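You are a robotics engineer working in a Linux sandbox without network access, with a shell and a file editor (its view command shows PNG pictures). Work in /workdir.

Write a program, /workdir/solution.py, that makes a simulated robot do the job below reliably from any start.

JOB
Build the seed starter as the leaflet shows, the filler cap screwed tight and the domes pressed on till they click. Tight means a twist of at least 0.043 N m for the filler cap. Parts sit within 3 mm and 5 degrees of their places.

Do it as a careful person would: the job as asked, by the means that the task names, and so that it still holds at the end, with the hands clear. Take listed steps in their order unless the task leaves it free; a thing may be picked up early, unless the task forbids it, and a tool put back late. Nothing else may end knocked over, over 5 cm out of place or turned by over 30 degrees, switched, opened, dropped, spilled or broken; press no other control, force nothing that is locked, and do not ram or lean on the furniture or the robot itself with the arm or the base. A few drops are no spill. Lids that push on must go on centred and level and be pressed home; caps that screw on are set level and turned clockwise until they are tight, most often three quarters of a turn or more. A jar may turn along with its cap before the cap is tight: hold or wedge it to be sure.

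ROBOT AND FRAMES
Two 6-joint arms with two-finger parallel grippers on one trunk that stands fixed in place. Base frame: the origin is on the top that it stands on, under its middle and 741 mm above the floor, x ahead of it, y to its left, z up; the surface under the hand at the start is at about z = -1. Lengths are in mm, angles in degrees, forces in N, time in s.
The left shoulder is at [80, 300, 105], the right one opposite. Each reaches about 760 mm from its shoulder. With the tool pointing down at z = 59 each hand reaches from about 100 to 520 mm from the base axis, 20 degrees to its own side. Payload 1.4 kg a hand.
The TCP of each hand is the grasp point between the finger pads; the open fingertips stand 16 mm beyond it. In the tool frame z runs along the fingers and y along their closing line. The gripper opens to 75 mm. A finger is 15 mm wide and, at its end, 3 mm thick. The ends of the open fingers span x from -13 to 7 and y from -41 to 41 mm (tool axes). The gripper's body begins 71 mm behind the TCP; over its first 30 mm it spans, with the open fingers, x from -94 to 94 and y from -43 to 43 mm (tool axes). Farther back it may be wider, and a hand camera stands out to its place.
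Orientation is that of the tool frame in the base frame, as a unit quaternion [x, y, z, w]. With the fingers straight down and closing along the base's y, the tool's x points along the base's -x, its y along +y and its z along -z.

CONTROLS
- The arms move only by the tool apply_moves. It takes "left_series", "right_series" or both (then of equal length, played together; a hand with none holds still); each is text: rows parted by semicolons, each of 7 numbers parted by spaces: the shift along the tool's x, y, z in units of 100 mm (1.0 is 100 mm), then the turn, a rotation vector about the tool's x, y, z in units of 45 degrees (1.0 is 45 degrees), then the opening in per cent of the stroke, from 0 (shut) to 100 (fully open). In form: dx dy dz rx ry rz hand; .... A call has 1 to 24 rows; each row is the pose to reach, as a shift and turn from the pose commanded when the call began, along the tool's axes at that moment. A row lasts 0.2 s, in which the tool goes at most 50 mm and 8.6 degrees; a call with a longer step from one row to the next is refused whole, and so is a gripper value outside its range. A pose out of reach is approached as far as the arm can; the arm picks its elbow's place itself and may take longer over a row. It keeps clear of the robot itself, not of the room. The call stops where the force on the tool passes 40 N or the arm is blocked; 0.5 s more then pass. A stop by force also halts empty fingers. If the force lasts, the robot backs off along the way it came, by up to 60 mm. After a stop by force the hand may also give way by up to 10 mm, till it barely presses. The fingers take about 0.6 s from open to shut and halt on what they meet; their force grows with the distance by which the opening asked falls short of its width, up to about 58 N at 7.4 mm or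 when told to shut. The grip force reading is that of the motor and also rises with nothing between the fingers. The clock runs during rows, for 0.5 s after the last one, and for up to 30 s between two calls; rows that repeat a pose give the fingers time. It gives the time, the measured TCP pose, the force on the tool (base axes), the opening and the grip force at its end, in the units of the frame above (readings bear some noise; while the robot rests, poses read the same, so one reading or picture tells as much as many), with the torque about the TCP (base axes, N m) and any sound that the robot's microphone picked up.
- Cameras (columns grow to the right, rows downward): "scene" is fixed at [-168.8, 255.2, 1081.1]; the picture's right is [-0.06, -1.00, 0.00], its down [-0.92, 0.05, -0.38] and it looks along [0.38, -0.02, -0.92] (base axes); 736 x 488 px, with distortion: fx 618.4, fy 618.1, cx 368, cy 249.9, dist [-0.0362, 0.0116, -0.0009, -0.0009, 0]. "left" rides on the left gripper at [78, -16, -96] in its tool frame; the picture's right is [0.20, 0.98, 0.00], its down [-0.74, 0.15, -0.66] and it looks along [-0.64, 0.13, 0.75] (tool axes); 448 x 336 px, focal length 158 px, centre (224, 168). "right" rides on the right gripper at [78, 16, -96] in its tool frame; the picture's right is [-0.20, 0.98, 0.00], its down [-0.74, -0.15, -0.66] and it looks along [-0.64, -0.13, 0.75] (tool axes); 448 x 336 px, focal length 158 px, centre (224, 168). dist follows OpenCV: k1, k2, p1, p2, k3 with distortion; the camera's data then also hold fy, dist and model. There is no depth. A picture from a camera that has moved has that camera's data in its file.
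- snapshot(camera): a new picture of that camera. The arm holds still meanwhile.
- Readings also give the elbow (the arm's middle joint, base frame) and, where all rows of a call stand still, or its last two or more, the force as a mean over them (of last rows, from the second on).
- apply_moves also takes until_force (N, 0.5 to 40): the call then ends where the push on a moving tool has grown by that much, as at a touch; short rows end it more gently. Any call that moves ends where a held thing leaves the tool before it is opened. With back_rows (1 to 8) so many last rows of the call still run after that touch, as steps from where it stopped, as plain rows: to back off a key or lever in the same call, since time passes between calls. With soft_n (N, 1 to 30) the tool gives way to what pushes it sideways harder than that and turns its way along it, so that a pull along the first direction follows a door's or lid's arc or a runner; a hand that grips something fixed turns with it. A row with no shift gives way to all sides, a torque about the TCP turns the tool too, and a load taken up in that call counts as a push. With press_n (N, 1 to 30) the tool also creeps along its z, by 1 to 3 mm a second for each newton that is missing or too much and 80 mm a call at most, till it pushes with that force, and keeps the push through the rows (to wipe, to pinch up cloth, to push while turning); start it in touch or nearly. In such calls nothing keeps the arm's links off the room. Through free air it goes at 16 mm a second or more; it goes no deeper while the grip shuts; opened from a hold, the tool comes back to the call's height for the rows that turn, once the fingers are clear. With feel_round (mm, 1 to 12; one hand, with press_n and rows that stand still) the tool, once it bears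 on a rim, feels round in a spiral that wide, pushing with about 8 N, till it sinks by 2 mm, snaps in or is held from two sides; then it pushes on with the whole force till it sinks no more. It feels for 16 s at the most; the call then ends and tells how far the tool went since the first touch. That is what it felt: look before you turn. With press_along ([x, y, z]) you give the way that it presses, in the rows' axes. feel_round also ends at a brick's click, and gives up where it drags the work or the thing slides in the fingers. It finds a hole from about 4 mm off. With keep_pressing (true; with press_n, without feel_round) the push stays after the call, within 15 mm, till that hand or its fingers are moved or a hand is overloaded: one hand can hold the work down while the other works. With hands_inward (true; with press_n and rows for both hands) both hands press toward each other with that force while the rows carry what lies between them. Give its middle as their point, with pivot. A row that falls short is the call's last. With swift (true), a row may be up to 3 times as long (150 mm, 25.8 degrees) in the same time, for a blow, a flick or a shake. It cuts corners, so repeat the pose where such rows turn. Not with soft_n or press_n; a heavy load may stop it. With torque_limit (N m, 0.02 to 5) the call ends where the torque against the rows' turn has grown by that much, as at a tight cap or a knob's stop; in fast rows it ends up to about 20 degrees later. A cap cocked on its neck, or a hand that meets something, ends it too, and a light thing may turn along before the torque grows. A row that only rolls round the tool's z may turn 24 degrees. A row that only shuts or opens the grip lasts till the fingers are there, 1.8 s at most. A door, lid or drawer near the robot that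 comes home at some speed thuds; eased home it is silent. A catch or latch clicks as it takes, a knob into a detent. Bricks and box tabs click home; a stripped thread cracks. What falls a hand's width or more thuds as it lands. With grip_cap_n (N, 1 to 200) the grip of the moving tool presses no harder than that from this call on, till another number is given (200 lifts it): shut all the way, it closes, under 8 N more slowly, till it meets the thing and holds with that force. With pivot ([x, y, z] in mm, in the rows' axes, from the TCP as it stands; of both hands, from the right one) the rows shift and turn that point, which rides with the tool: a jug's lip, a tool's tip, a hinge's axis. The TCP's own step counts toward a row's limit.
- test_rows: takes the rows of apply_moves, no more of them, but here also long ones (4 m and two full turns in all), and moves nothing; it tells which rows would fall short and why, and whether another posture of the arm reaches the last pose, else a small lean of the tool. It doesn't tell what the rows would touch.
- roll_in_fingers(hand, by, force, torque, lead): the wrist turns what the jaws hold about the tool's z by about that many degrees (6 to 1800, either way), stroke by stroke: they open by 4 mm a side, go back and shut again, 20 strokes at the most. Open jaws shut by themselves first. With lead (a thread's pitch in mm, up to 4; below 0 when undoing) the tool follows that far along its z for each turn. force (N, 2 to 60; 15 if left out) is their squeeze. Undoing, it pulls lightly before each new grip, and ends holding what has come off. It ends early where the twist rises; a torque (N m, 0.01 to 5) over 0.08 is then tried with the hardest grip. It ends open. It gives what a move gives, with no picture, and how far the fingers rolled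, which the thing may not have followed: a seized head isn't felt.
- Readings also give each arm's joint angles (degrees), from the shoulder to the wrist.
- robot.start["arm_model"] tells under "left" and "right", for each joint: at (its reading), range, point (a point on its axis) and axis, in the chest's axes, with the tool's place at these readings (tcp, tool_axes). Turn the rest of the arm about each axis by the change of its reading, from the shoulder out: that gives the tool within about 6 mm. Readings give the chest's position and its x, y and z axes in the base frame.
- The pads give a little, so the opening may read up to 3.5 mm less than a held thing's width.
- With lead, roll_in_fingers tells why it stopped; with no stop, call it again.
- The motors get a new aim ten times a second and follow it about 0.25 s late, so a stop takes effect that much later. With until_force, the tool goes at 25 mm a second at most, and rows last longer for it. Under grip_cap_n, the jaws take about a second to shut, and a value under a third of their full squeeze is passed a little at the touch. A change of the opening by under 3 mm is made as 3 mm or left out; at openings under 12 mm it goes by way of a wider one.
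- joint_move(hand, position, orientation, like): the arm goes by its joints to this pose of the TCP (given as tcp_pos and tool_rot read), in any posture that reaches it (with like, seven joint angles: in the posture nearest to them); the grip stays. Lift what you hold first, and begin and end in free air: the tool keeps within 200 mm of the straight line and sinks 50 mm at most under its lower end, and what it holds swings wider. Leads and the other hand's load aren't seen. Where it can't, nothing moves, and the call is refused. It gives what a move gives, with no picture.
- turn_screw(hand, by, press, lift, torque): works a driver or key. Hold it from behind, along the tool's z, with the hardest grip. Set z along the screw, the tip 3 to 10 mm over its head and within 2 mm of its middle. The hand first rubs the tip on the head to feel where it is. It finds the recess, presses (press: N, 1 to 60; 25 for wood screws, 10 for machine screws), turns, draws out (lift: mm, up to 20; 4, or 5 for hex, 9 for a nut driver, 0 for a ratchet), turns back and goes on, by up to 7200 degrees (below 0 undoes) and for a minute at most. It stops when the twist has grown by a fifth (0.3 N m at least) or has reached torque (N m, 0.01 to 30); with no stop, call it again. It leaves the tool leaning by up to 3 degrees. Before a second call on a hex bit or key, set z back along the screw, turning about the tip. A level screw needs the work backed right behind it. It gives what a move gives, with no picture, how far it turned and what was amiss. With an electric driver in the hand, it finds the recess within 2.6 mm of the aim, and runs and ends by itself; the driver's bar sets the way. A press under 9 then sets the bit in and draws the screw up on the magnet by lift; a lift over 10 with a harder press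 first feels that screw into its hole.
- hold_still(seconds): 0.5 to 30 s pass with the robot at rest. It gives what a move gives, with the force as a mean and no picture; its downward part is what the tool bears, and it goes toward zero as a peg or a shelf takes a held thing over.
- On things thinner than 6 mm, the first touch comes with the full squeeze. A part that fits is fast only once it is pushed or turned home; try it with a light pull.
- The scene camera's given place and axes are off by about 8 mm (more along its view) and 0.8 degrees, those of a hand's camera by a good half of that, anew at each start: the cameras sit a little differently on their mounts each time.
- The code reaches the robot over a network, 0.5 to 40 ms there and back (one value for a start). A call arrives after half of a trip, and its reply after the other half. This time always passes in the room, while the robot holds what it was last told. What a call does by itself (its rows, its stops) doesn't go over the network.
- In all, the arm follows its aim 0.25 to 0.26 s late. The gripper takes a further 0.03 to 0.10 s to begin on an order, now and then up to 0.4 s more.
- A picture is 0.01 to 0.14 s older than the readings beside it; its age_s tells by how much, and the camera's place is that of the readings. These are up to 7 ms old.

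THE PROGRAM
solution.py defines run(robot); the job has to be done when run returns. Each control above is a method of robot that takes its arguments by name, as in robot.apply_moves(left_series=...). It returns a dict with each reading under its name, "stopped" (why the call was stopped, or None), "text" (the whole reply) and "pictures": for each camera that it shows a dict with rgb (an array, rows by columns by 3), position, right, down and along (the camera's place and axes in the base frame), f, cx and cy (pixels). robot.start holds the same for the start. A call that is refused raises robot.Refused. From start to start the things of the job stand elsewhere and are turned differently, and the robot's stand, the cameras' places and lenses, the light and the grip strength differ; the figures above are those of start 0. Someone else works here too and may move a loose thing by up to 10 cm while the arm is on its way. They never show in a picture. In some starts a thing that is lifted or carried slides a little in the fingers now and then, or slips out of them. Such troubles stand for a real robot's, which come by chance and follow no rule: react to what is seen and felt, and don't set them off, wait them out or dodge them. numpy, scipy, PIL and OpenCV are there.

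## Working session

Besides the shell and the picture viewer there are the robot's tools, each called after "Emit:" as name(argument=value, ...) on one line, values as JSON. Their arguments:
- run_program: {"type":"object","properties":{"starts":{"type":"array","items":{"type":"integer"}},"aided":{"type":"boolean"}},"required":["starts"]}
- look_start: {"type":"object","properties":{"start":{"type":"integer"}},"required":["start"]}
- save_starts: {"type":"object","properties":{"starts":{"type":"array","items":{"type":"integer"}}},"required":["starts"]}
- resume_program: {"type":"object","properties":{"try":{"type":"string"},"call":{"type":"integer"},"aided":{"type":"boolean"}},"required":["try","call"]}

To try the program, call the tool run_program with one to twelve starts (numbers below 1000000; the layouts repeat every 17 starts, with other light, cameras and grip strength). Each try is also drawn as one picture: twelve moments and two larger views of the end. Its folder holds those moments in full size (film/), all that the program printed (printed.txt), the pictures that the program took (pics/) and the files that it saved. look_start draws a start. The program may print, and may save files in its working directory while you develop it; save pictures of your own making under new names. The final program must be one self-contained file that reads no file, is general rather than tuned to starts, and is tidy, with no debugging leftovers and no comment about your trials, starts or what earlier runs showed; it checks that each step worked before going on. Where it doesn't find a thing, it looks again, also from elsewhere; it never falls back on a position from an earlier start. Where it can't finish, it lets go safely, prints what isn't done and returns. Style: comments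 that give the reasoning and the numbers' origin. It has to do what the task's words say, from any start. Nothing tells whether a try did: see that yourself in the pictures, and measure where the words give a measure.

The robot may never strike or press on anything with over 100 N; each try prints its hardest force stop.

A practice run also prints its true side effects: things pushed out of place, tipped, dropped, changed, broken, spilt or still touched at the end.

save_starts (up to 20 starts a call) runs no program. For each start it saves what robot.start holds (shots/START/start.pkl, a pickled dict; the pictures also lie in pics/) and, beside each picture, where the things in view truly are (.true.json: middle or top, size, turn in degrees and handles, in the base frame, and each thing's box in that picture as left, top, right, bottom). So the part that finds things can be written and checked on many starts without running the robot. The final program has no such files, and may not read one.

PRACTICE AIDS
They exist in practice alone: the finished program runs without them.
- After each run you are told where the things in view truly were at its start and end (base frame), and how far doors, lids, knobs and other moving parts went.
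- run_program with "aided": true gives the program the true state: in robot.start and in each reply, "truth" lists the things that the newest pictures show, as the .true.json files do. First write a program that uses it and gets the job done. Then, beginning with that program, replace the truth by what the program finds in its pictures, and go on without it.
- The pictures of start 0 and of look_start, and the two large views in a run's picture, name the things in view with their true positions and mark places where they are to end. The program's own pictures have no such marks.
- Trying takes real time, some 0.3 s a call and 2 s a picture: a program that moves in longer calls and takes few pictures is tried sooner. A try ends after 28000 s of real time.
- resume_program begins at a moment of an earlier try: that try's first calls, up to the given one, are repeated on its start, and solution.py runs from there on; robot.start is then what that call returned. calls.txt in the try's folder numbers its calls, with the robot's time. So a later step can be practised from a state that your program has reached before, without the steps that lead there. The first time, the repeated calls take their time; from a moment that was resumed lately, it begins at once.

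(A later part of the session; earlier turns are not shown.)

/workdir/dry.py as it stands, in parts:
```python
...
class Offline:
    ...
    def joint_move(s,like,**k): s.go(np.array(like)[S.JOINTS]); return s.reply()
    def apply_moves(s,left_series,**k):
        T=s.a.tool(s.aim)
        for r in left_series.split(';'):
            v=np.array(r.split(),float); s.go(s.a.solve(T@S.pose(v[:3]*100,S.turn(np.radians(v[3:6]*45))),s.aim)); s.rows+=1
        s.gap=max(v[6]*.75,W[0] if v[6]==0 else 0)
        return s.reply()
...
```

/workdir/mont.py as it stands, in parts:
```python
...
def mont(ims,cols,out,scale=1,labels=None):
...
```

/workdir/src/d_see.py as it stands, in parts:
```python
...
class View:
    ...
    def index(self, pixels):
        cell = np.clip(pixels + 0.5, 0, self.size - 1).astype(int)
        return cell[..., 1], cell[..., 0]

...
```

```bash
cd /workdir && cat src/g_job.py
```

```text
# ---------------------------------------------------------------- the job

HOVER = 7.0  # mm over a mouth while aiming: corrections with a run-up dip by up to 5 mm
PROBE = 5.0  # mm by which a part is first let into its mouth; if it lands on the rim, that is under 10 N
# For each kind: how far over its seat it enters the mouth, how far in it is
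# let go or pressed on, and the play (mm and degrees of turn) within which it is aimed.
Fit = namedtuple("Fit", "depth lowered play twist")
FITS = {
    "pump": Fit(7.9, 7.9, 0.6, 1.0),
    "deck": Fit(7.8, 7.8, 0.5, 0.25),
    "cap": Fit(12.7, 8.3, 0.5, 5),
    "basket": Fit(40.4, 40.4, 2.0, 5),
    "pellet": Fit(51.4, 41, 1.5, 5),
    "dome": Fit(6.3, 2.7, 0.5, 5),
    "mast": Fit(43.1, 43.1, 1.2, 1.2),
    "lamp": Fit(24, 24, 1.2, 1.2),
}
# Where a part is tried next if it has landed on the rim, in mm along the line
# of sight, along which the camera judges worst, and across it.
RETRIES = [(0, 0), (0, 0), (0.8, 0), (-0.8, 0), (0, 0.6), (0, -0.6), (1.7, 0), (-1.7, 0)]
# How a part that has jammed half way is rocked, in degrees about the tank's x and y.
ROCKING = [(0, 0), (-3, 0), (3, 0), (0, 2.5), (0, -2.5), (-5, 0), (0, 0)]
# Where the TCP goes for a first picture of the whole kit, and where next if that shows too little.
OUTLOOKS = [(250, 340, 160), (230, 420, 170), (230, 250, 170)]
# Views that between them show the whole board: the hand's spot on it, heading and tilt.
VIEWS = [((0, -100, 140), 70, 0), ((130, -90, 125), 10, 20), ((190, -90, 110), -70, 0),
         ((40, -90, 120), -90, 0), ((-130, -110, 115), -30, 15), ((-200, -110, 105), 50, 0)]
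# Rise of the wrist's torque (N m) that shows a tight cap: the 0.043 asked for,
# and more than the 0.04 by which the joints' friction wavers.
TIGHT = 0.1
TRIES = 8  # at each step
# After how many failed tries a part is set down and taken anew, if not two. The black pump hardly
# shows inside the tank, the lamp head blinds the camera, and the mast hardly stands by itself.
RETAKE = {"pump": 1, "lamp": 1, "mast": TRIES}


class Builder(Handler):
    """Goes through the leaflet's steps."""

    def survey(self):
        """Find the board, then look over it from all sides. That places the parts and calibrates arm and camera."""
        self.arm.retake(self.arm.solve(raised(self.arm.tool(self.arm.q), 20)))
        for outlook in OUTLOOKS:
            self.world = world = World(self.arm)
            self.follow([self.reach(pose(outlook, DOWN))])
            # The board lies crosswise within this arm's reach; the search covers all that is left to chance by that.
            world.put(world.board, None, pose((345, 375, 0), rz(-90)), spread((25, 50, 0.01), (0.01, 0.01, 5)))
            if world.look(first=True) > 0.7:
                break
        else:
            raise Trouble("the kit is nowhere to be seen")
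        for view in VIEWS:
            self.travel(world.where(world.board) @ hand_pose(*view), 30)
            world.look()

    def nose(self):
        """The point of the held part that goes in first, in tool axes."""
        return carry(self.held.place, LAMP_SLEEVE * self.world.scale * (self.held.kind == "lamp"))

    def nose_off(self, goal):
        """How far the held part's nose is from where it would be at a tool pose."""
        return carry(self.world.tool(), self.nose()) - carry(goal, self.nose())

    def leaning(self, goal, degrees, pivot=(0, 0, 0), shift=(0, 0, 0)):
        """A tool pose, leant about a point (from the held part's nose) and shifted, all in the tank's axes."""
        axes = self.world.where(self.world.parts["tank"])[:3, :3]
        about = pose(carry(goal, self.nose()) + axes @ pivot, axes)
        return about @ pose(shift, turn(np.radians([*degrees, 0]))) @ inv(about) @ goal

    def probe(self, goal, fit):
        """Aim the held part from just over a mouth, then let it down. goal gives the tool's pose as last seen."""
        self.glide(raised(goal(), HOVER))
        for _ in range(2 if fit.play < 1 else 1):
            self.look()
            self.settle(goal(), self.nose(), fit.play, 2.5, (1.5, 1.5, fit.twist), short=HOVER)
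        self.dip(self.nose_off(goal())[2] + PROBE, self.nose())

    def hook(self, goal, fit):
        """Start a square end where the mouth cannot be seen closely enough: leant so that
        one corner leads, it lands 4 mm to the safe side, slides till it catches and straightens up."""
        axes = self.world.where(self.world.parts["tank"])[:3, :3]
        side = 1 if self.held.kind == "lamp" else -1  # the sleeve goes over its mate, the mast into it
        corner, lean = side * np.array([10.3, 6.3, 0]) * self.world.scale, side * np.array([-12, 8])
        # The mast's top gives by some millimetres, as the mast is loose in its socket.
        give = np.array([-1, -2, 0]) * (side > 0)

        def tell(what):  # dev
            c = carry(inv(goal()), carry(goal(), self.nose()) + axes @ corner)  # dev
            note(what, axes.T @ (carry(self.world.tool(), c) - carry(goal(), c)), axes.T @ d6(offset(self.world.tool(), goal()))[3:], self.arm.force)  # dev

        self.probe(lambda: self.leaning(goal(), lean, corner, (4, 3.5, -2) + give / 2), fit)
        tell('touch')  # dev
        slide = (axes @ (give - 3.5) - self.nose_off(goal())) * (1, 1, 0)
        self.push(axes @ (-1, -1, -1.5), self.nose(), slide, rows=8)
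        tell('slid')  # dev
        self.glide(self.leaning(goal(), lean / 2, corner, (-1, -1, -10) + give), step=3, free=False)
        tell('half')  # dev
        self.glide(raised(goal(), -12), step=3, free=False)
        tell('upright')  # dev

    def work_in(self, goal, rocking):
        """Lean on the held part, rocking it if need be, till it is at the goal. 6 N cannot tip the tank."""
        for k, degrees in enumerate(rocking):
            if k:
                lead = max(self.nose_off(goal)[2] - 8, -2)
                self.glide(self.leaning(goal, degrees, shift=lead * Z), step=3, free=False)
            self.push(-6 * Z, self.nose())
            note('pushed', self.nose_off(goal)[2], self.arm.force)  # dev
            if self.nose_off(goal)[2] < 2.5:
                break
        if any(degrees):
            self.glide(raised(goal, -3), step=3, free=False)

    def insert(self, part, parent, seat):
        """Lower the held part into its mouth, trying again where it lands on the rim."""
        world, fit = self.world, FITS[part.kind]
        square = part.kind in ("mast", "lamp")

        def at(height):
            return raised(world.where(parent) @ seat, fit.depth * world.scale + height) @ inv(part.place)

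        self.travel(at(22))
        if part.kind != "lamp":
            self.look_at(world.parts["tank"])
        for along, across in RETRIES:
            sideways = world.tool()[:3, 1]
            aside = pose((along * np.cross(sideways, Z) + across * sideways) * (2 if square else 1))
            (self.hook if square else self.probe)(lambda: aside @ at(0), fit)
            self.look()
            note('probe', self.nose_off(at(0))[2], self.arm.force)  # dev
            if self.nose_off(at(0))[2] < 2.3 - min(PROBE, fit.lowered):  # 2.3 mm is what the arm's give may account for
                break
            self.dip(-HOVER, self.nose())
        else:
            raise Trouble(f"the {part.name} does not go in")
        down = at(-fit.lowered * world.scale)
        if fit.lowered > 15:
            self.glide(raised(down, -1), step=4, free=False)
        if self.nose_off(down)[2] > -1 and not square:
            self.dip(self.nose_off(down)[2] + 3, self.nose())
        note('lowered', self.nose_off(down)[2], self.arm.force)  # dev
        if square or self.nose_off(down)[2] > 1.5:
            self.work_in(down, ROCKING if square else ROCKING[:1])
        # The smooth mast may have slid through the fingers unseen; the look after letting go settles that.
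        if not -6 < self.nose_off(down)[2] < (7 if part.kind == "mast" else 3):
            raise Trouble(f"the {part.name} does not come to rest at its depth")

    def press(self, point, most):
        """Push down through a point of the tool, harder and harder. Returns whether there has been a click."""
        for force in range(10, most + 1, 5):
            if "snap" not in self.arm.sounds:
                self.push(-force * Z, point)
                note('press', force, self.arm.force)  # dev
        return "snap" in self.arm.sounds

    def click_on(self, dome, basket, seat):
        """Press the held dome home. The fingers may land on the basket first; then press on its top instead."""
        world, tip = self.world, np.array([4, 0, FINGERTIP])
        if self.press(self.nose(), 25):
            return self.let_go(basket, seat)
        self.let_go(basket, raised(seat, FITS["dome"].depth - FITS["dome"].lowered))
        self.fingers(0)
        self.look_at(dome)
        top = pose(world.spot(dome, dome.box[1] * Z)[:3, 3], world.tool()[:3, :3]) @ pose(-tip)
        self.glide(raised(top, HOVER))
        self.settle(top, tip, 1.5, 2.5, 3, short=HOVER)
        self.dip(HOVER + 3, tip)
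        if not self.press(tip, 35):
            raise Trouble(f"the {dome.name} has not clicked")
        world.put(dome, basket, seat, spread(0.3, 0.1))
        self.glide(backed(world.tool(), 20), free=False)
        self.open_by(60)

    def swing(self, cap, hold, degrees, sink=0):
        """Turn the hand about the cap's axis, clockwise from above, and return its pose.
        hold is the tool's pose on the cap, but for that turn."""
        axis, q, path = self.world.where(cap), self.world.joints(), []
        now = yaw_of(inv(axis) @ self.world.tool() @ inv(hold))
        for t in np.linspace(0, 1, 2 + int(abs(degrees) / 6))[1:]:
            q = self.reach(axis @ pose(-t * sink * Z, rz(now - t * degrees)) @ hold, q)
            path.append(q)
        self.follow(path, free=False)
        return axis @ pose(R=rz(now - degrees)) @ hold

    def screw(self, cap, deck, seat):
        """Turn the cap stroke by stroke until it is down on its seat and holds against the fingers.
        The wrist rolls from 70 to about -75 degrees in each stroke, well inside its range."""
        world = self.world
        width, hold, twists = 2 * cap.box[1, 0] * world.scale, hand_pose(16 * Z) @ pose(2 * X), []
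        if self.held:
            own_hold = inv(cap.place)
            world.put(cap, deck, raised(seat, FITS["cap"].depth - FITS["cap"].lowered), spread((0.3, 0.3, 1), 0.1))
            self.swing(cap, own_hold, self.arm.q[5] + 90, 2)
            self.relax()
            self.open_by(12)
        else:
            height = (world.where(cap) - world.where(deck) @ seat)[2, 3]
            world.put(cap, deck, raised(seat, height), spread((0.3, 0.3, 1), 0.1))
            self.arm.opening = width + 12
            self.travel(backed(world.where(cap) @ hold))
            self.look()
            self.glide(world.where(cap) @ hold)
        for _ in range(10):
            self.swing(cap, hold, self.arm.q[5] - 70)
            self.look()
            self.settle(self.swing(cap, hold, 4), across=1.0, height=2, degrees=(1.5, 1.5, 5), tries=5)
            self.shut_on(cap, width)
            stiff = False
            while self.arm.q[5] > -60 and not stiff:
                self.swing(cap, hold, 35, 1)
                twists.append(self.arm.moment[2])
                stiff = twists[-1] - min(np.median(twists), 0.09) > TIGHT  # turning freely, the wrist reads up to 0.09
                note('turn', self.arm.q[5], (inv(world.tool()) @ world.where(cap))[:3, 3], self.arm.force, self.arm.moment * 100, self.arm.gap)  # dev
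            self.relax()
            self.open_by(12)
            world.loosen(cap, spread((0.01, 0.01, 1.5), 0.01))
            self.look_at(cap)
            height = cap.place[2, 3] - seat[2, 3]
            note('cap', cap.place[:3, 3] / world.scale, tilt_of(cap.place), stiff)  # dev
            if stiff and height < 1:
                return self.draw_back()
        raise Trouble("the cap does not get tight")

    def sits(self, part, parent, seat):
        """Whether a part is in its place. The deck is judged by its ends, as one alone may rest on the rim. For
        the cap and the domes, the twist and the click say more than a picture, so it is enough that they are near."""
        world = self.world
        T, goal = world.where(part), world.where(parent) @ seat
        marks = (part.box.mean(0) + np.outer((-120, 120), X) * (part.kind == "deck")) * world.scale
        off = norm(carry(T, marks) - carry(goal, marks)).max()
        note('sits', part.edge_match, float(off), float(tilt_of(inv(goal) @ T))) if off < 20 else 0  # dev
        if part.kind in ("cap", "dome"):
            return off < 7 and (part.kind == "cap" or "snap" in self.arm.sounds)
        return off < 3 and tilt_of(inv(goal) @ T) < 5

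    def fit(self, name, parent, spot, again):
        """One try at a step of the leaflet, from whatever state the last try has left."""
        world = self.world
        part, parent = world.parts[name], world.parts[parent]
        fit, seat = FITS[part.kind], pose(np.array(spot) * world.scale)
        for thing in world.parts.values():
            needed = thing in [part] + parent.chain()
            if thing.lost and needed or not thing.lost and thing.missed > 1 and thing.parent is world.board:
                self.find(thing)
            if thing.lost and needed:
                raise Trouble(f"the {thing.name} is nowhere to be seen")
        if self.held or not self.sits(part, parent, seat):
            if again and not self.held:
                self.inspect(world.parts["tank"])
            goal = raised(world.where(parent) @ seat, (fit.depth - fit.lowered) * world.scale + 2)
            turned = seat @ inv(goal) @ self.fetch(part, goal)
            self.insert(part, parent, turned)
            if part.kind == "dome":
                self.click_on(part, parent, turned)
            elif part.kind != "cap":
                self.let_go(parent, turned)
        if part.kind == "cap":
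            return self.screw(part, parent, seat)
        self.look_at(part)
        if part.edge_match < 0.6:
            self.inspect(part)
        if not self.sits(part, parent, seat):
            raise Trouble(f"the {part.name} does not sit in its place")
        if part.kind == "mast" and part.place[0, 0] < 0:
            part.place = part.place @ pose(R=rz(180))  # it looks the same so, and its axes say where the lamp points

    def back_off(self, trouble, put_down):
        """After a trouble, get the hand into free air."""
        world, part = self.world, self.held
        if part and isinstance(trouble, Slipped):
            T = inv(world.where(world.board)) @ world.where(part)
            world.put(part, world.board, pose(T[:3, 3] * (1, 1, 0), rz(yaw_of(T))), NUDGE)
            part.lost = True
        if self.held:
            self.glide(raised(world.tool(), FITS[part.kind].depth + 10), free=False)
            if put_down:
                self.set_down()
        else:
            self.open_by(10)
            self.draw_back()

    def recover(self, trouble, put_down):
        """Back off; that may meet with a trouble of its own."""
        for _ in range(3):
            try:
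                return self.back_off(trouble, put_down)
            except Trouble as further:
                note('further', further)  # dev
                trouble = further

    def do(self, name, parent, spot):
        """Try a step until it is done, and return whether it is."""
        self.arm.sounds = ""
        for attempt in range(1, TRIES + 1):
            try:
                self.fit(name, parent, spot, attempt > 1)
                return True
            except Trouble as trouble:
                print(f"{name}: {trouble}")
                note(f"{name}: {trouble}")  # dev
                self.recover(trouble, attempt % RETAKE.get(name, 2) == 0)
        return False

    def withdraw(self):
        """Take the hand, empty, to the side of the board that leaves it more room."""
        world = self.world
        if self.held:  # it could not be brought to a free spot, so it is lowered onto what is under it
            points = carry(self.held.place, self.held.points * world.scale)
            gaps = self.clearance([raised(world.tool(), -mm) for mm in range(400)], points)
            self.glide(raised(world.tool(), -np.argmax(gaps < 1)), step=4, free=False)
            self.let_go(world.board, inv(world.where(world.board)) @ world.where(self.held))
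        sides = [world.where(world.board) @ hand_pose((x, -110, 150)) for x in (-260, 260, -220, 220)]
        room = self.clearance(sides, self.extent()) - [100 * (self.reach(T, strict=False) is None) for T in sides]
        self.travel(sides[room.argmax()])


def run(robot):
    builder = Builder(robot)
    left = list(STEPS)
    try:
        builder.survey()
        while left and builder.do(*left[0]):
            left.pop(0)
        builder.withdraw()
    except Trouble as trouble:
        print(trouble)
    print("Not fitted: " + ", ".join(step[0] for step in left) if left else "The seed starter is built.")
```

```bash
cd /workdir && ls runs/046_start71/pics | head -8; ls runs/046_start71/pics | grep png | wc -l; grep -c snapshot runs/046_start71/calls.txt; awk '$4=="snapshot"{n++; if ($1>=130 && $1<=250) print n, $0}' runs/046_start71/calls.txt; cat mont.py
```

```text
000_left.json
000_left.png
000_right.json
000_right.png
000_scene.json
000_scene.png
003_left.json
003_left.png
121
118
39 131 217.6 s snapshot
40 134 221.9 s snapshot
41 136 223.6 s snapshot
42 138 226.0 s snapshot
43 141 230.2 s snapshot
44 150 242.1 s snapshot
45 154 247.4 s snapshot
46 161 262.9 s snapshot
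47 172 281.6 s snapshot
48 175 288.6 s snapshot
49 184 303.2 s snapshot
50 187 310.1 s snapshot
51 196 324.5 s snapshot
52 199 331.4 s snapshot
53 208 345.9 s snapshot
54 211 353.5 s snapshot
55 213 356.1 s snapshot
56 218 365.8 s snapshot
57 221 373.3 s snapshot
58 224 380.2 s snapshot
59 226 387.9 s snapshot
60 228 396.7 s snapshot
61 230 400.2 s snapshot
62 233 404.4 s snapshot
63 236 409.5 s snapshot
64 239 413.1 s snapshot
65 242 417.9 s snapshot
66 245 422.0 s snapshot
67 248 427.0 s snapshot
import sys,os,cv2,numpy as np
try: os.remove("v/a.png")
except OSError: pass
def mont(ims,cols,out,scale=1,labels=None):
    ims=[cv2.imread(i) if isinstance(i,str) else i for i in ims]
    ims=[cv2.resize(i,None,fx=scale,fy=scale,interpolation=cv2.INTER_CUBIC if scale>1 else cv2.INTER_AREA) if scale!=1 else i.copy() for i in ims]
    h=max(i.shape[0] for i in ims); w=max(i.shape[1] for i in ims)
    rows=-(-len(ims)//cols); M=np.zeros((rows*h,cols*w,3),np.uint8)
    for k,i in enumerate(ims):
        if labels is not None: cv2.putText(i,str(labels[k]),(3,14),0,0.5,(0,0,0),3); cv2.putText(i,str(labels[k]),(3,14),0,0.5,(0,255,255),1)
        M[k//cols*h:k//cols*h+i.shape[0],k%cols*w:k%cols*w+i.shape[1]]=i
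    cv2.imwrite(out,M)
if __name__=='__main__':
    mont(sys.argv[4:],int(sys.argv[2]),sys.argv[1],float(sys.argv[3]),[a.split('/')[-1][:-4] for a in sys.argv[4:]])
```

```bash
cd /workdir && cat src/f_hand.py
```

```text
# ---------------------------------------------------------------- taking and setting

ANY_WAY = range(-180, 180, 15)
FINGERTIP = 16.3  # mm beyond the TCP
STANDOFF = 40.0  # the hand comes and goes along its fingers, over this distance
LIFT, HIGH_LIFT = 28, 52  # the pellets' tray is 20 mm deep, the baskets' rack and the mast's holder up to 42 mm

# The squeeze (N) for each kind of part: light for peat and thin plastic, hard for what is held far from its middle.
SQUEEZE = {"pump": 25, "deck": 45, "cap": 12, "basket": 12, "pellet": 5, "dome": 16, "mast": 50, "lamp": 50}
# The ways to take a part, best first: its width there, the spot for the
# fingertips, headings and tilts. Tall parts need a tilt, as the wrist cannot
# point straight down so high up. The deck is held by the web between two holes.
GRIPS = {
    "pump": [(12.8, (0, 0, 38), ANY_WAY, (0, 10, 20))],
    "deck": [(25.5, (x, y, 4), (heading,), (0, 8, 16)) for y, heading in ((-2.5, 0), (2.5, 180)) for x in (5, -57)],
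    "cap": [(35, (0, 0, 3), ANY_WAY, (0,))],
    "basket": [(50, (0, 0, 42), ANY_WAY, (0, 10, 20))],
    "pellet": [(28.3, (0, 0, 44), ANY_WAY, (10, 20, 0, 30))],
    "dome": [(49, (0, 0, 6), ANY_WAY, (0, 10, 20))],
    "mast": [(20, (0, 0, 130), (0, 180), (28, 34))],
    "lamp": [(29, LAMP_SLEEVE + 4 * Z, (0,), (38,))],
}
# Grips that serve to turn a part round, to get it out of a corner or to stand it up; here the fingers aim
# at the spot. The hand's tilts before and after share the quarter turn, which keeps it off the board in both.
ANY_TILT = range(-174, 180, 8)
FROM_TOP = [tilt for tilt in ANY_TILT if abs(tilt) <= 110]
FROM_BOTTOM = [tilt for tilt in ANY_TILT if abs(tilt) >= 70]
SPARE_GRIPS = {
    "pump": [(12.8, (0, 0, 48), ANY_WAY, FROM_TOP),
             (34.6, (0, 0, 15), (0, 180), FROM_BOTTOM), (29, (0, 0, 15), (-90, 90), FROM_BOTTOM)],
    "deck": [(26, (NECK_X, 0, 22), ANY_WAY, (0, 15, -15))],
    "cap": [(35, (0, 0, z), ANY_WAY, ANY_TILT) for z in (11, 5)],
    "basket": [(50, (0, 0, 44), ANY_WAY, ANY_TILT), (33, (0, 0, 18), ANY_WAY, FROM_BOTTOM)],
    "pellet": [(width, (0, 0, z), ANY_WAY, ANY_TILT) for width, z in ((28.3, 44), (28.3, 52), (26, 14))],
    "dome": [(49, (0, 0, z), ANY_WAY, ANY_TILT) for z in (14, 7)],
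    "mast": [(20, (0, 0, 146), (0, 180), FROM_TOP), (12, (0, 0, 146), (-90, 90), FROM_TOP)],
    "lamp": [(38.6, (x, -29.6, 11), (-90, 90), (0, 12)) for x in (-32, 32)]
            + [(29, LAMP_SLEEVE + 16 * Z, (0, 180), (-20, 0, 20))],
}
# The tool's pose in the part's axes, the part's width there, by how much the fingers
# open wider than that, and how far off the part's middle they come down.
Grip = namedtuple("Grip", "tool width slack aside", defaults=(14, 0))
MOST_COMFORT = 21


def backed(T, mm=STANDOFF):
    return T @ pose(-mm * Z)


class Handler(Mover):
    """Finds parts, chooses grips, takes parts and sets them down."""

    def __init__(self, robot):
        super().__init__(robot)
        self.memo = {}  # grips and comforts, kept during one choice
        self.stopover = None  # where the held part goes first, if it is only held for turning it round
        self.failed = []  # tool poses at which a grip has failed; the next try prefers another

    def spares_foot(self, T):
        """The camera's middle has to stay 95 mm from the axis of the arm's foot; this is what is left over."""
        return norm(carry(T, MOUNT[:3, 3])[:2] - self.arm.points[0, :2]) - 95

    def comfort(self, T, opening, part, rise, nudge=0):
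        """How well the hand can work on a part in this pose and up to rise mm above it, from
        -inf (not at all) to MOST_COMFORT. It may push loose domes aside by nudge mm."""
        if T[2, 2] > -0.45 or abs(T[2, 1]) > 0.55:  # the fingers point down and close roughly level
            return -np.inf
        key = (*T.round(2).ravel(), opening)
        if key not in self.memo:
            self.memo[key] = -np.inf
            way, points, own = [T, raised(T, 8), backed(T)], hand_points(opening), self.world.family(part)
            clear = self.clearance(way, points, own) + nudge
            if nudge and clear.min() > 0:
                loose = [p for p in self.world.parts.values() if p.kind == "dome" and p.parent is self.world.board]
                clear = np.minimum(clear, self.clearance(way, points, own + loose))
            foot = min(self.spares_foot(T), self.spares_foot(backed(T)))
            if clear.min() > 0.5 and foot > 0 and self.room(q := self.solve(T)) > 2:
                room = min(self.room(q), self.room(self.solve(raised(T, rise), q)))
                if room > -3 and self.reach(backed(T), q, strict=False) is not None:
                    failures = sum(norm(offset(T, tried) * (1, 1, 1, 20, 20, 20)) < 10 for tried in self.failed)
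                    self.memo[key] = (min(*clear[1:], 9) + 0.5 * min(room, 12) + 0.3 * min(foot, 20)
                                      - 0.02 * abs(q[5]) - 5 * failures)
        return self.memo[key]

    def best_turn(self, part, goal, grip):
        """Of the turns that leave a part looking the same at its goal, the handiest: its
        comfort and the goal so turned. If none is handy, the goal stays as it is."""
        turned = [goal @ pose(R=rz(angle)) for angle in range(0, 360, SYMMETRY[part.kind] or 15)]
        return max([(self.comfort(T @ grip.tool, grip.width + 8, part, 5), T) for T in turned], key=first_item)

    def grips(self, part, spare):
        """The grips for a part, each after what it costs for not being the first choice."""
        scale = self.world.scale
        for i, (width, spot, headings, tilts) in enumerate(GRIPS[part.kind]):
            for (k, tilt), heading in product(enumerate(tilts), headings):
                yield 3 * i + k, Grip(hand_pose(np.array(spot) * scale + FINGERTIP * Z, heading, tilt), width * scale)
        for i, (width, spot, headings, tilts) in enumerate(SPARE_GRIPS[part.kind] if spare else ()):
            for heading, tilt, depth in product(headings, tilts, (8, 13)):
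                T = backed(hand_pose(np.array(spot) * scale, heading, tilt), depth)
                yield i + depth - 7, Grip(T, width * scale)
                # Where a round part lies against something, a finger wedges in between and rolls it aside.
                for aside in () if SYMMETRY[part.kind] else (0, -5, 5):
                    yield i + depth, Grip(T @ pose(aside * Y), width * scale, 4, aside)

    def best_grip(self, part, source, goal, spare=False):
        """The grip that best takes a part from the source to the goal (None if none does), after its merit."""
        if (part, spare) not in self.memo:
            self.memo[part, spare] = sorted(self.grips(part, spare), key=first_item)
        best = -np.inf, None
        rise = HIGH_LIFT if part.kind == "mast" else 15  # the mast has no room to lean until it is out of its holder
        for cost, grip in self.memo[part, spare]:
            if 2 * MOST_COMFORT - cost < best[0]:
                break
            merit = self.comfort(source @ grip.tool, grip.width + grip.slack, part, rise, 8 * (grip.slack < 10)) - cost
            if merit + MOST_COMFORT > best[0]:
                best = max(best, (merit + self.best_turn(part, goal, grip)[0], grip), key=first_item)
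        return best

    def free_spots(self, part, turns):
        """Poses on the board, with any of the turns, in which a part has room all round."""
        world, spots = self.world, []
        step = 40 if norm(part.box[1, :2]) > 50 else 80
        points = part.points * world.scale
        for x, y, R in product(range(-250, 120, step), range(-160, 0, 3 * step // 4), turns):
            place = world.resting(part, np.array((x, y, 0)) * world.scale, R)
            overhang = world.board.solids[0].distance(carry(place, points) * (1, 1, 0) / world.scale).max()
            spot = world.where(world.board) @ place
            if overhang < 25 and self.clearance([raised(spot, 15)], points, [part])[0] > 14:
                spots.append(spot)
        return spots

    def views_of(self, point):
        """Hand poses that show a spot from different sides, in the part of the picture that the fingers leave free."""
        bearing = np.degrees(np.arctan2(*(point - self.arm.points[0])[1::-1]))
        views, points = [], self.extent()
        for heading, tilt in ((0, 0), (60, 0), (-60, 0), (0, 22), (100, 0), (-100, 0)):
            for distance in (120, 170, 220):
                T = backed(hand_pose(point, bearing - 90 + heading, tilt), distance)
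                # Within 65 mm of the axis of the arm's foot, the open hand may meet the shoulder.
                off_foot = norm(carry(T, points)[:, :2] - self.arm.points[0, :2]).min() > 65
                if off_foot and self.reach(T, strict=False) is not None and self.clearance([T], points)[0] > 20:
                    views.append(T)
                    break
        return views

    def find(self, part):
        """Look for a part where it was last, then round about, until a further view confirms how it lies."""
        world = self.world
        likely = [Sighting(part.parent, part.place, False)]
        likely += [Sighting(world.board, pose(np.array(spot[:3]) * world.scale, rz(spot[3])), True)
                   for _, kind, _, spot in PACKING if kind == part.kind]
        likely += [Sighting(world.parts[parent], pose(np.array(seat) * world.scale), False)
                   for name, parent, seat in STEPS if world.parts[name].kind == part.kind]
        last = world.spot(part, part.box.mean(0))[:3, 3] * (1, 1, 0)
        spots = [last + way for way in (0, -130 * X, 140 * Y, -140 * Y, 110 * X)]
        spots += [world.spot(world.board, (x, -70, 0))[:3, 3] for x in (-220, 0, 220)]
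        part.lost = True
        if not self.held:
            self.arm.opening = STROKE
        views, eyes, latest, marks = [], [], [], None
        for spot in spots:
            spot[2] = world.floor(spot + 120 * Z, world.standing())[0]
            outlooks = self.views_of(spot)[:2]
            for _ in range(6):
                if not outlooks:
                    break
                self.travel(outlooks.pop(0))
                world.look()
                eyes.append(world.view.eye)
                sighting = world.seek(part, likely + latest, views)
                if views and not sighting and (sighting := world.seek(part, likely)):
                    views = []  # it has rolled on, or was not what it seemed
                if not sighting:
                    continue
                T = world.where(sighting.parent) @ sighting.place
                before, marks = marks, carry(T, (part.box.mean(0) + [0 * Z, 30 * Z]) * world.scale)
                note('sighted', len(views), sighting.parent.name, marks[0], int(tilt_of(sighting.place)), int(yaw_of(sighting.place)), sighting.flat)  # dev
                if views and norm(marks - before).max() < 5:
                    slack = spread((2, 2, 0.3), (0.3, 0.3, 2)) if sighting.flat else spread(2, 3)
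                    world.put(part, sighting.parent, sighting.place, slack)
                    world.absorb()
                    return
                views, latest = views[-1:] + [world.view], [sighting]
                # The next look is from the side that is farthest from all earlier ones.
                sides = self.views_of(marks[0])
                outlooks[:0] = sorted(sides, key=lambda T: -norm(carry(T, MOUNT[:3, 3]) - eyes).min())[:2]

    def look(self):
        """Look at the work. The lamp head, when held, hides all but scraps of it, which would mislead."""
        self.world.look(self.world.parts["tank"], hand_only=self.held is self.world.parts["lamp"])

    def look_at(self, part):
        """Take a look, and make sure that a part is where it was, going by what shows best of it and all it carries."""
        world = self.world
        world.look(part)
        witness = max(world.family(part), key=lambda p: p.shown)
        note('at', witness.name, witness.shown, witness.edge_match, float(witness.colour_match))  # dev
        if self.held and witness.shown < 10:
            return  # the way the hand holds its load leaves the part out of the picture
        moved = not witness.seen
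        long_and_loose = part.kind in ("tank", "deck", "lamp") and part.parent is world.board
        if long_and_loose and part.seen and witness.edge_match < 0.65:
            # Slid along itself, a long part still fits most of its old edges.
            rival = world.seek(part, [Sighting(part.parent, part.place, True)])
            moved = rival and norm(offset(world.where(rival.parent) @ rival.place, world.where(part))[:3]) > 10
        if moved:
            part.lost = True
            raise Trouble(f"the {part.name} is not where it was")

    def inspect(self, part):
        """Look at a part from two sides, since one view tells little of what lies along its line of sight."""
        self.arm.opening = STROKE
        views = self.views_of(self.world.spot(part, part.box.mean(0))[:3, 3])
        for view in views[:3][-2:]:
            self.travel(view)
            self.look_at(part)

    def shut_on(self, part, width):
        self.fingers(0, grip_cap_n=SQUEEZE[part.kind])
        # The pads give by up to 3.5 mm.
        if not -4.5 < self.arm.gap - width < 2.5:
            raise Trouble(f"the fingers have closed to {self.arm.gap:.0f} mm, not {width:.0f} mm")
        self.arm.least_gap = self.arm.gap - 5

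    def open_by(self, mm):
        self.arm.least_gap = -np.inf
        self.fingers(self.arm.gap + mm)

    def take(self, part, grip):
        """Grip a part, lift it free and see how it sits in the hand."""
        world = self.world
        self.failed.append(world.where(part) @ grip.tool)  # until it has worked
        self.arm.opening = grip.width + grip.slack
        self.travel(backed(world.where(part) @ grip.tool))
        self.look_at(part)
        self.glide(backed(world.where(part) @ grip.tool, 20))
        self.look_at(part)
        self.settle(backed(world.where(part) @ grip.tool, 20), across=2, height=3, degrees=2, tries=2)
        self.glide(world.where(part) @ grip.tool, free=False)
        self.settle(world.where(part) @ grip.tool, across=1.2, height=1.5, tries=3)
        place = inv(world.tool()) @ world.where(part)
        self.shut_on(part, grip.width)
        self.failed.pop()
        self.arm.sounds = ""
        # The closing fingers centre the part between them.
        place[1, 3] -= carry(place @ grip.tool, -grip.aside * Y)[1]
        world.put(part, HAND, place, spread((1.2, 0.3, 0.5), (0.3, 0.4, 1.5), -place[:3, 3]))
        self.glide(raised(world.tool(), HIGH_LIFT if part.kind in ("basket", "mast") else LIFT), free=False)
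        self.look()

    def draw_back(self):
        """Draw the hand back along its fingers. Where the arm cannot, the next move's route lifts it clear."""
        away = backed(self.world.tool())
        if self.reach(away, self.world.joints(), strict=False) is not None:
            self.glide(away, free=False)

    def let_go(self, parent, place):
        """Leave the held part at a place on its new parent, and draw the hand back."""
        self.relax()
        self.world.put(self.held, parent, place, spread((0.6, 0.6, 0.2), (0.1, 0.1, 0.3)))
        self.open_by(9)
        self.draw_back()

    def own_grip(self):
        return Grip(inv(self.held.place), self.arm.gap)

    def set_down(self):
        """Set the held part down at its stopover or, if it has none, upright on the handiest free spot."""
        world, part = self.world, self.held
        self.memo.clear()
        spots = self.free_spots(part, [rz(0), rz(35)]) if self.stopover is None else [self.stopover]
        if not spots:
            raise Trouble(f"there is no room to set the {part.name} down")
        spot = max([self.best_turn(part, T, self.own_grip()) for T in spots], key=first_item)[1]
        self.travel(raised(spot, 15) @ inv(part.place))
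        self.look()
        if part.kind == "mast":  # it topples from 3.4 degrees on
            self.settle(raised(spot, 15) @ inv(part.place), across=6, height=6, degrees=0.8)
        self.glide(raised(spot, -3) @ inv(part.place), step=4, free=False)
        landed = nudged(spot, offset(world.where(part), spot) * (1, 1, 0, 0, 0, 1))
        self.let_go(world.board, inv(world.where(world.board)) @ landed)

    def grip_for(self, part, source, goal):
        """The grip for fitting a part, after its merit. The mast hardly stands by itself, so any grip will do."""
        best = self.best_grip(part, source, goal)
        return self.best_grip(part, source, goal, True) if part.kind == "mast" and not best[1] else best

    def way_round(self, part, goal):
        """A grip for moving a part, and a free spot where it is turned so that it can be taken
        the way its goal needs. If it has fallen over and cannot be stood up from where it is,
        it is first laid down, or just moved, to where there is more room."""
        world, all_round = self.world, range(0, 360, 45)
        upright = [rz(a) for a in {"lamp": (-15, 10, 35), "pump": all_round}.get(part.kind, [0])]
        lying = [rz(a) @ R for a in all_round for R in FALLEN.get(part.kind, ()) if tilt_of(R) < 135]
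        upended = [R for R in FALLEN.get(part.kind, ()) if tilt_of(R) > 135]
        source, best = world.where(part), (-np.inf,)

        def onward(spot):
            if tilt_of(spot) < 45 or part.kind == "mast":
                return self.grip_for(part, spot, goal)[0]
            ground = pose(spot[:3, 3] * (1, 1, 0), world.where(world.board)[:3, :3])
            return max(self.best_grip(part, spot, ground @ world.resting(part, 0 * Z, R), True)[0]
                       for R in (upright if tilt_of(spot) < 135 else lying))

        for turns in (lying, upright) if part.kind == "mast" else (upright, lying, upended):
            for spot in self.free_spots(part, turns):
                merit, grip = self.best_grip(part, source, spot, True)
                if merit + 5 > best[0] + 0.3:
                    best = max(best, (min(merit + 5, onward(spot)), grip, spot), key=first_item)
            if best[0] > -np.inf:
                note('turn round', best[0], best[2][:2, 3], yaw_of(best[2]), tilt_of(best[2]), best[1].tool[:3, 3], 180 - tilt_of(best[1].tool))  # dev
                _, grip, spot = best
                return grip, self.best_turn(part, spot, grip)[1]
        part.lost = True  # it may not lie as it seemed to
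        raise Trouble(f"there is no way to take the {part.name}")

    def fetch(self, part, goal):
        """Have a part in the hand so that it can be brought to the goal. Returns the goal's handiest turn."""
        for _ in range(5):
            if self.held and self.stopover is not None:
                self.set_down()
            self.memo.clear()
            if self.held:
                return self.best_turn(part, goal, self.own_grip())[1]
            grip = self.grip_for(part, self.world.where(part), goal)[1]
            note('grip', self.solve(self.world.where(part) @ grip.tool)) if grip else 0  # dev
            if grip:
                self.stopover, goal = None, self.best_turn(part, goal, grip)[1]
            else:
                grip, self.stopover = self.way_round(part, goal)
            self.take(part, grip)
            note('in hand', d6(offset(inv(part.place), grip.tool)), self.arm.gap)  # dev
        raise Trouble(f"the {part.name} does not stay as it is set down")
```

```bash
cd /workdir && cat > pv.py <<'E'
"""pv.py RUNDIR callnum ... [-z s] [-k cols]: raw hand pictures, turned upright"""
import sys,cv2,numpy as np
from mont import mont
a=sys.argv[1:]
def opt(k,d):
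    if k in a: i=a.index(k); v=a[i+1]; del a[i:i+2]; return v
    return d
z=float(opt('-z',1)); k=int(opt('-k',3))
ims=[np.ascontiguousarray(np.clip(255*(cv2.imread(f'runs/{a[0]}/pics/{int(n):03d}_left.png')[::-1,::-1]/255.)**0.8,0,255).astype('u1')) for n in a[1:]]
mont(ims,k,'v/a.png',z,a[1:])
E
python pv.py 046_start71 208 211 213 218 221 224 226 228 230 -k 3
```

```text
[ WARN:0@0.018] global loadsave.cpp:275 findDecoder imread_('runs/046_start71/pics/211_left.png'): can't open/read file: check file path/integrity
Traceback (most recent call last):
  File "/workdir/pv.py", line 9, in <module>
    ims=[np.ascontiguousarray(np.clip(255*(cv2.imread(f'runs/{a[0]}/pics/{int(n):03d}_left.png')[::-1,::-1]/255.)**0.8,0,255).astype('u1')) for n in a[1:]]
                                           ~~~~~~~~~~~~~~~~~~~~~~~~~~~~~~~~~~~~~~~~~~~~~~~~~~~~~^^^^^^^^^^^
TypeError: 'NoneType' object is not subscriptable
```

View /workdir/v/a.png

```text
The path /workdir/v/a.png does not exist. Please provide a valid path.
```

```bash
cd /workdir && ls runs/046_start71/pics | grep png | tr '\n' ' '
```

```text
000_left.png 000_right.png 000_scene.png 003_left.png 006_left.png 008_left.png 011_left.png 013_left.png 016_left.png 019_left.png 021_left.png 024_left.png 029_left.png 032_left.png 034_left.png 044_left.png 047_left.png 050_left.png 055_left.png 057_left.png 061_left.png 069_left.png 071_left.png 075_left.png 085_left.png 087_left.png 093_left.png 096_left.png 098_left.png 103_left.png 106_left.png 108_left.png 117_left.png 126_left.png 131_left.png 134_left.png 136_left.png 141_left.png 143_left.png 145_left.png 156_left.png 159_left.png 162_left.png 164_left.png 167_left.png 170_left.png 180_left.png 184_left.png 192_left.png 204_left.png 208_left.png 218_left.png 221_left.png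 231_left.png 234_left.png 244_left.png 247_left.png 250_left.png 255_left.png 258_left.png 262_left.png 264_left.png 266_left.png 269_left.png 272_left.png 275_left.png 278_left.png 281_left.png 285_left.png 288_left.png 291_left.png 294_left.png 297_left.png 301_left.png 304_left.png 307_left.png 310_left.png 313_left.png 316_left.png 323_left.png 327_left.png 330_left.png 333_left.png 335_left.png 337_left.png 341_left.png 343_left.png 346_left.png 348_left.png 350_left.png 352_left.png 356_left.png 358_left.png 361_left.png 364_left.png 367_left.png 369_left.png 371_left.png 373_left.png 377_left.png 379_left.png 383_left.png 385_left.png 388_left.png 391_left.png 395_left.png 397_left.png 399_left.png 402_left.png 405_left.png 409_left.png 411_left.png 413_left.png 416_left.png 418_left.png 421_left.png 425_left.png 427_left.png 430_left.png 432_left.png 435_left.png 
```

```bash
cd /workdir && cat > pv.py <<'E'
"""pv.py RUNDIR a-b ... [-z s] [-k cols]: raw hand pictures by snapshot index, turned upright"""
import sys,cv2,glob,numpy as np
from mont import mont
a=sys.argv[1:]
def opt(k,d):
    if k in a: i=a.index(k); v=a[i+1]; del a[i:i+2]; return v
    return d
z=float(opt('-z',1)); k=int(opt('-k',3))
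F=sorted(glob.glob(f'runs/{a[0]}/pics/*_left.png'),key=lambda f:int(f.split('/')[-1].split('_')[0]))
ns=[]
for n in a[1:]: ns+=list(range(int(n.split('-')[0]),int(n.split('-')[-1])+1))
ims=[np.ascontiguousarray(np.clip(255*(cv2.imread(F[n])[::-1,::-1]/255.)**0.8,0,255).astype('u1')) for n in ns]
mont(ims,k,'v/a.png',z,ns)
E
python pv.py 046_start71 53-61 -k 3
```

```text
(no output)
```

View /workdir/v/a.png

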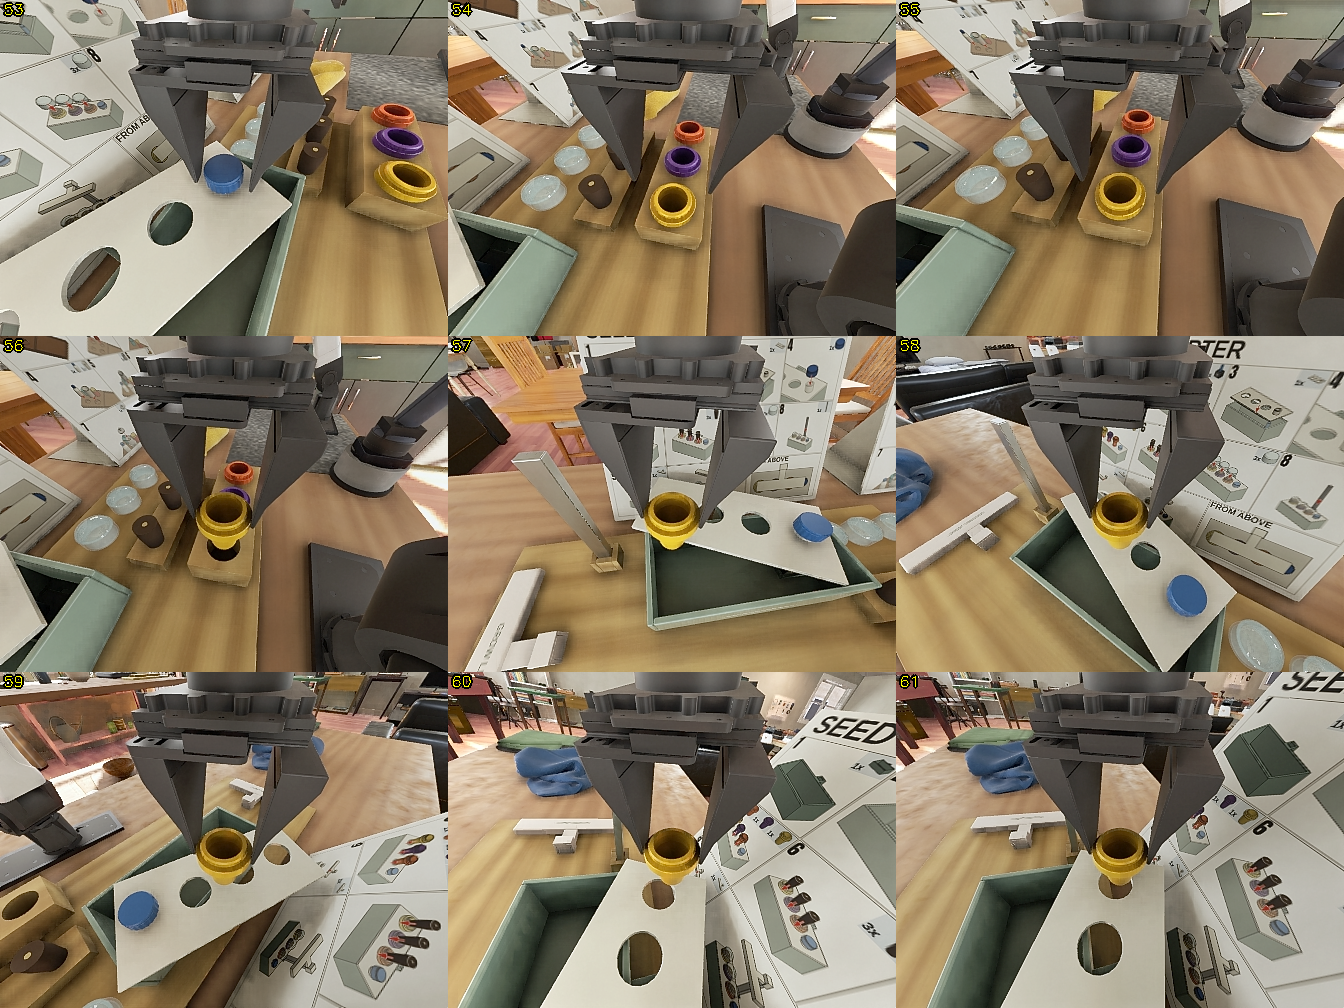

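```bash
cd /workdir && python pv.py 046_start71 33 34 35 41 44 46 49 51 52 -k 3; sed -n 120,210p runs/046_start71/calls.txt | tr '\n' ';' | sed 's/apply_moves/m/g'
```

```text
120 201.3 s m;121 203.0 s m;122 204.8 s m;123 206.5 s m;124 208.2 s m;125 210.0 s m;126 211.7 s m;127 213.4 s m;128 213.4 s snapshot;129 215.7 s m;130 217.6 s m;131 217.6 s snapshot;132 220.1 s m;133 221.8 s m;134 221.9 s snapshot;135 223.6 s m;136 223.6 s snapshot;137 226.0 s m;138 226.0 s snapshot;139 228.5 s m;140 230.2 s m;141 230.2 s snapshot;142 232.1 s m;143 233.8 s m;144 235.0 s m;145 236.7 s m;146 237.8 s m;147 239.2 s m;148 240.9 s m;149 242.0 s m;150 242.1 s snapshot;151 243.7 s m;152 245.5 s m;153 247.4 s m;154 247.4 s snapshot;155 249.9 s m;156 253.7 s m;157 254.8 s m;158 256.1 s m;159 261.6 s m;160 262.9 s m;161 262.9 s snapshot;162 264.8 s m;163 266.5 s m;164 268.3 s m;165 270.2 s m;166 272.9 s m;167 275.1 s m;168 277.2 s m;169 279.4 s m;170 280.5 s m;171 281.6 s m;172 281.6 s snapshot;173 287.5 s m;174 288.6 s m;175 288.6 s snapshot;176 290.3 s m;177 292.2 s m;178 294.3 s m;179 296.4 s m;180 298.6 s m;181 300.7 s m;182 301.9 s m;183 303.2 s m;184 303.2 s snapshot;185 309.2 s m;186 310.1 s m;187 310.1 s snapshot;188 311.8 s m;189 313.7 s m;190 315.8 s m;191 318.0 s m;192 320.1 s m;193 322.2 s m;194 323.4 s m;195 324.5 s m;196 324.5 s snapshot;197 330.4 s m;198 331.3 s m;199 331.4 s snapshot;200 333.0 s m;201 334.9 s m;202 337.1 s m;203 339.2 s m;204 341.3 s m;205 343.5 s m;206 344.6 s m;207 345.9 s m;208 345.9 s snapshot;209 349.2 s m;210 353.4 s m;
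```

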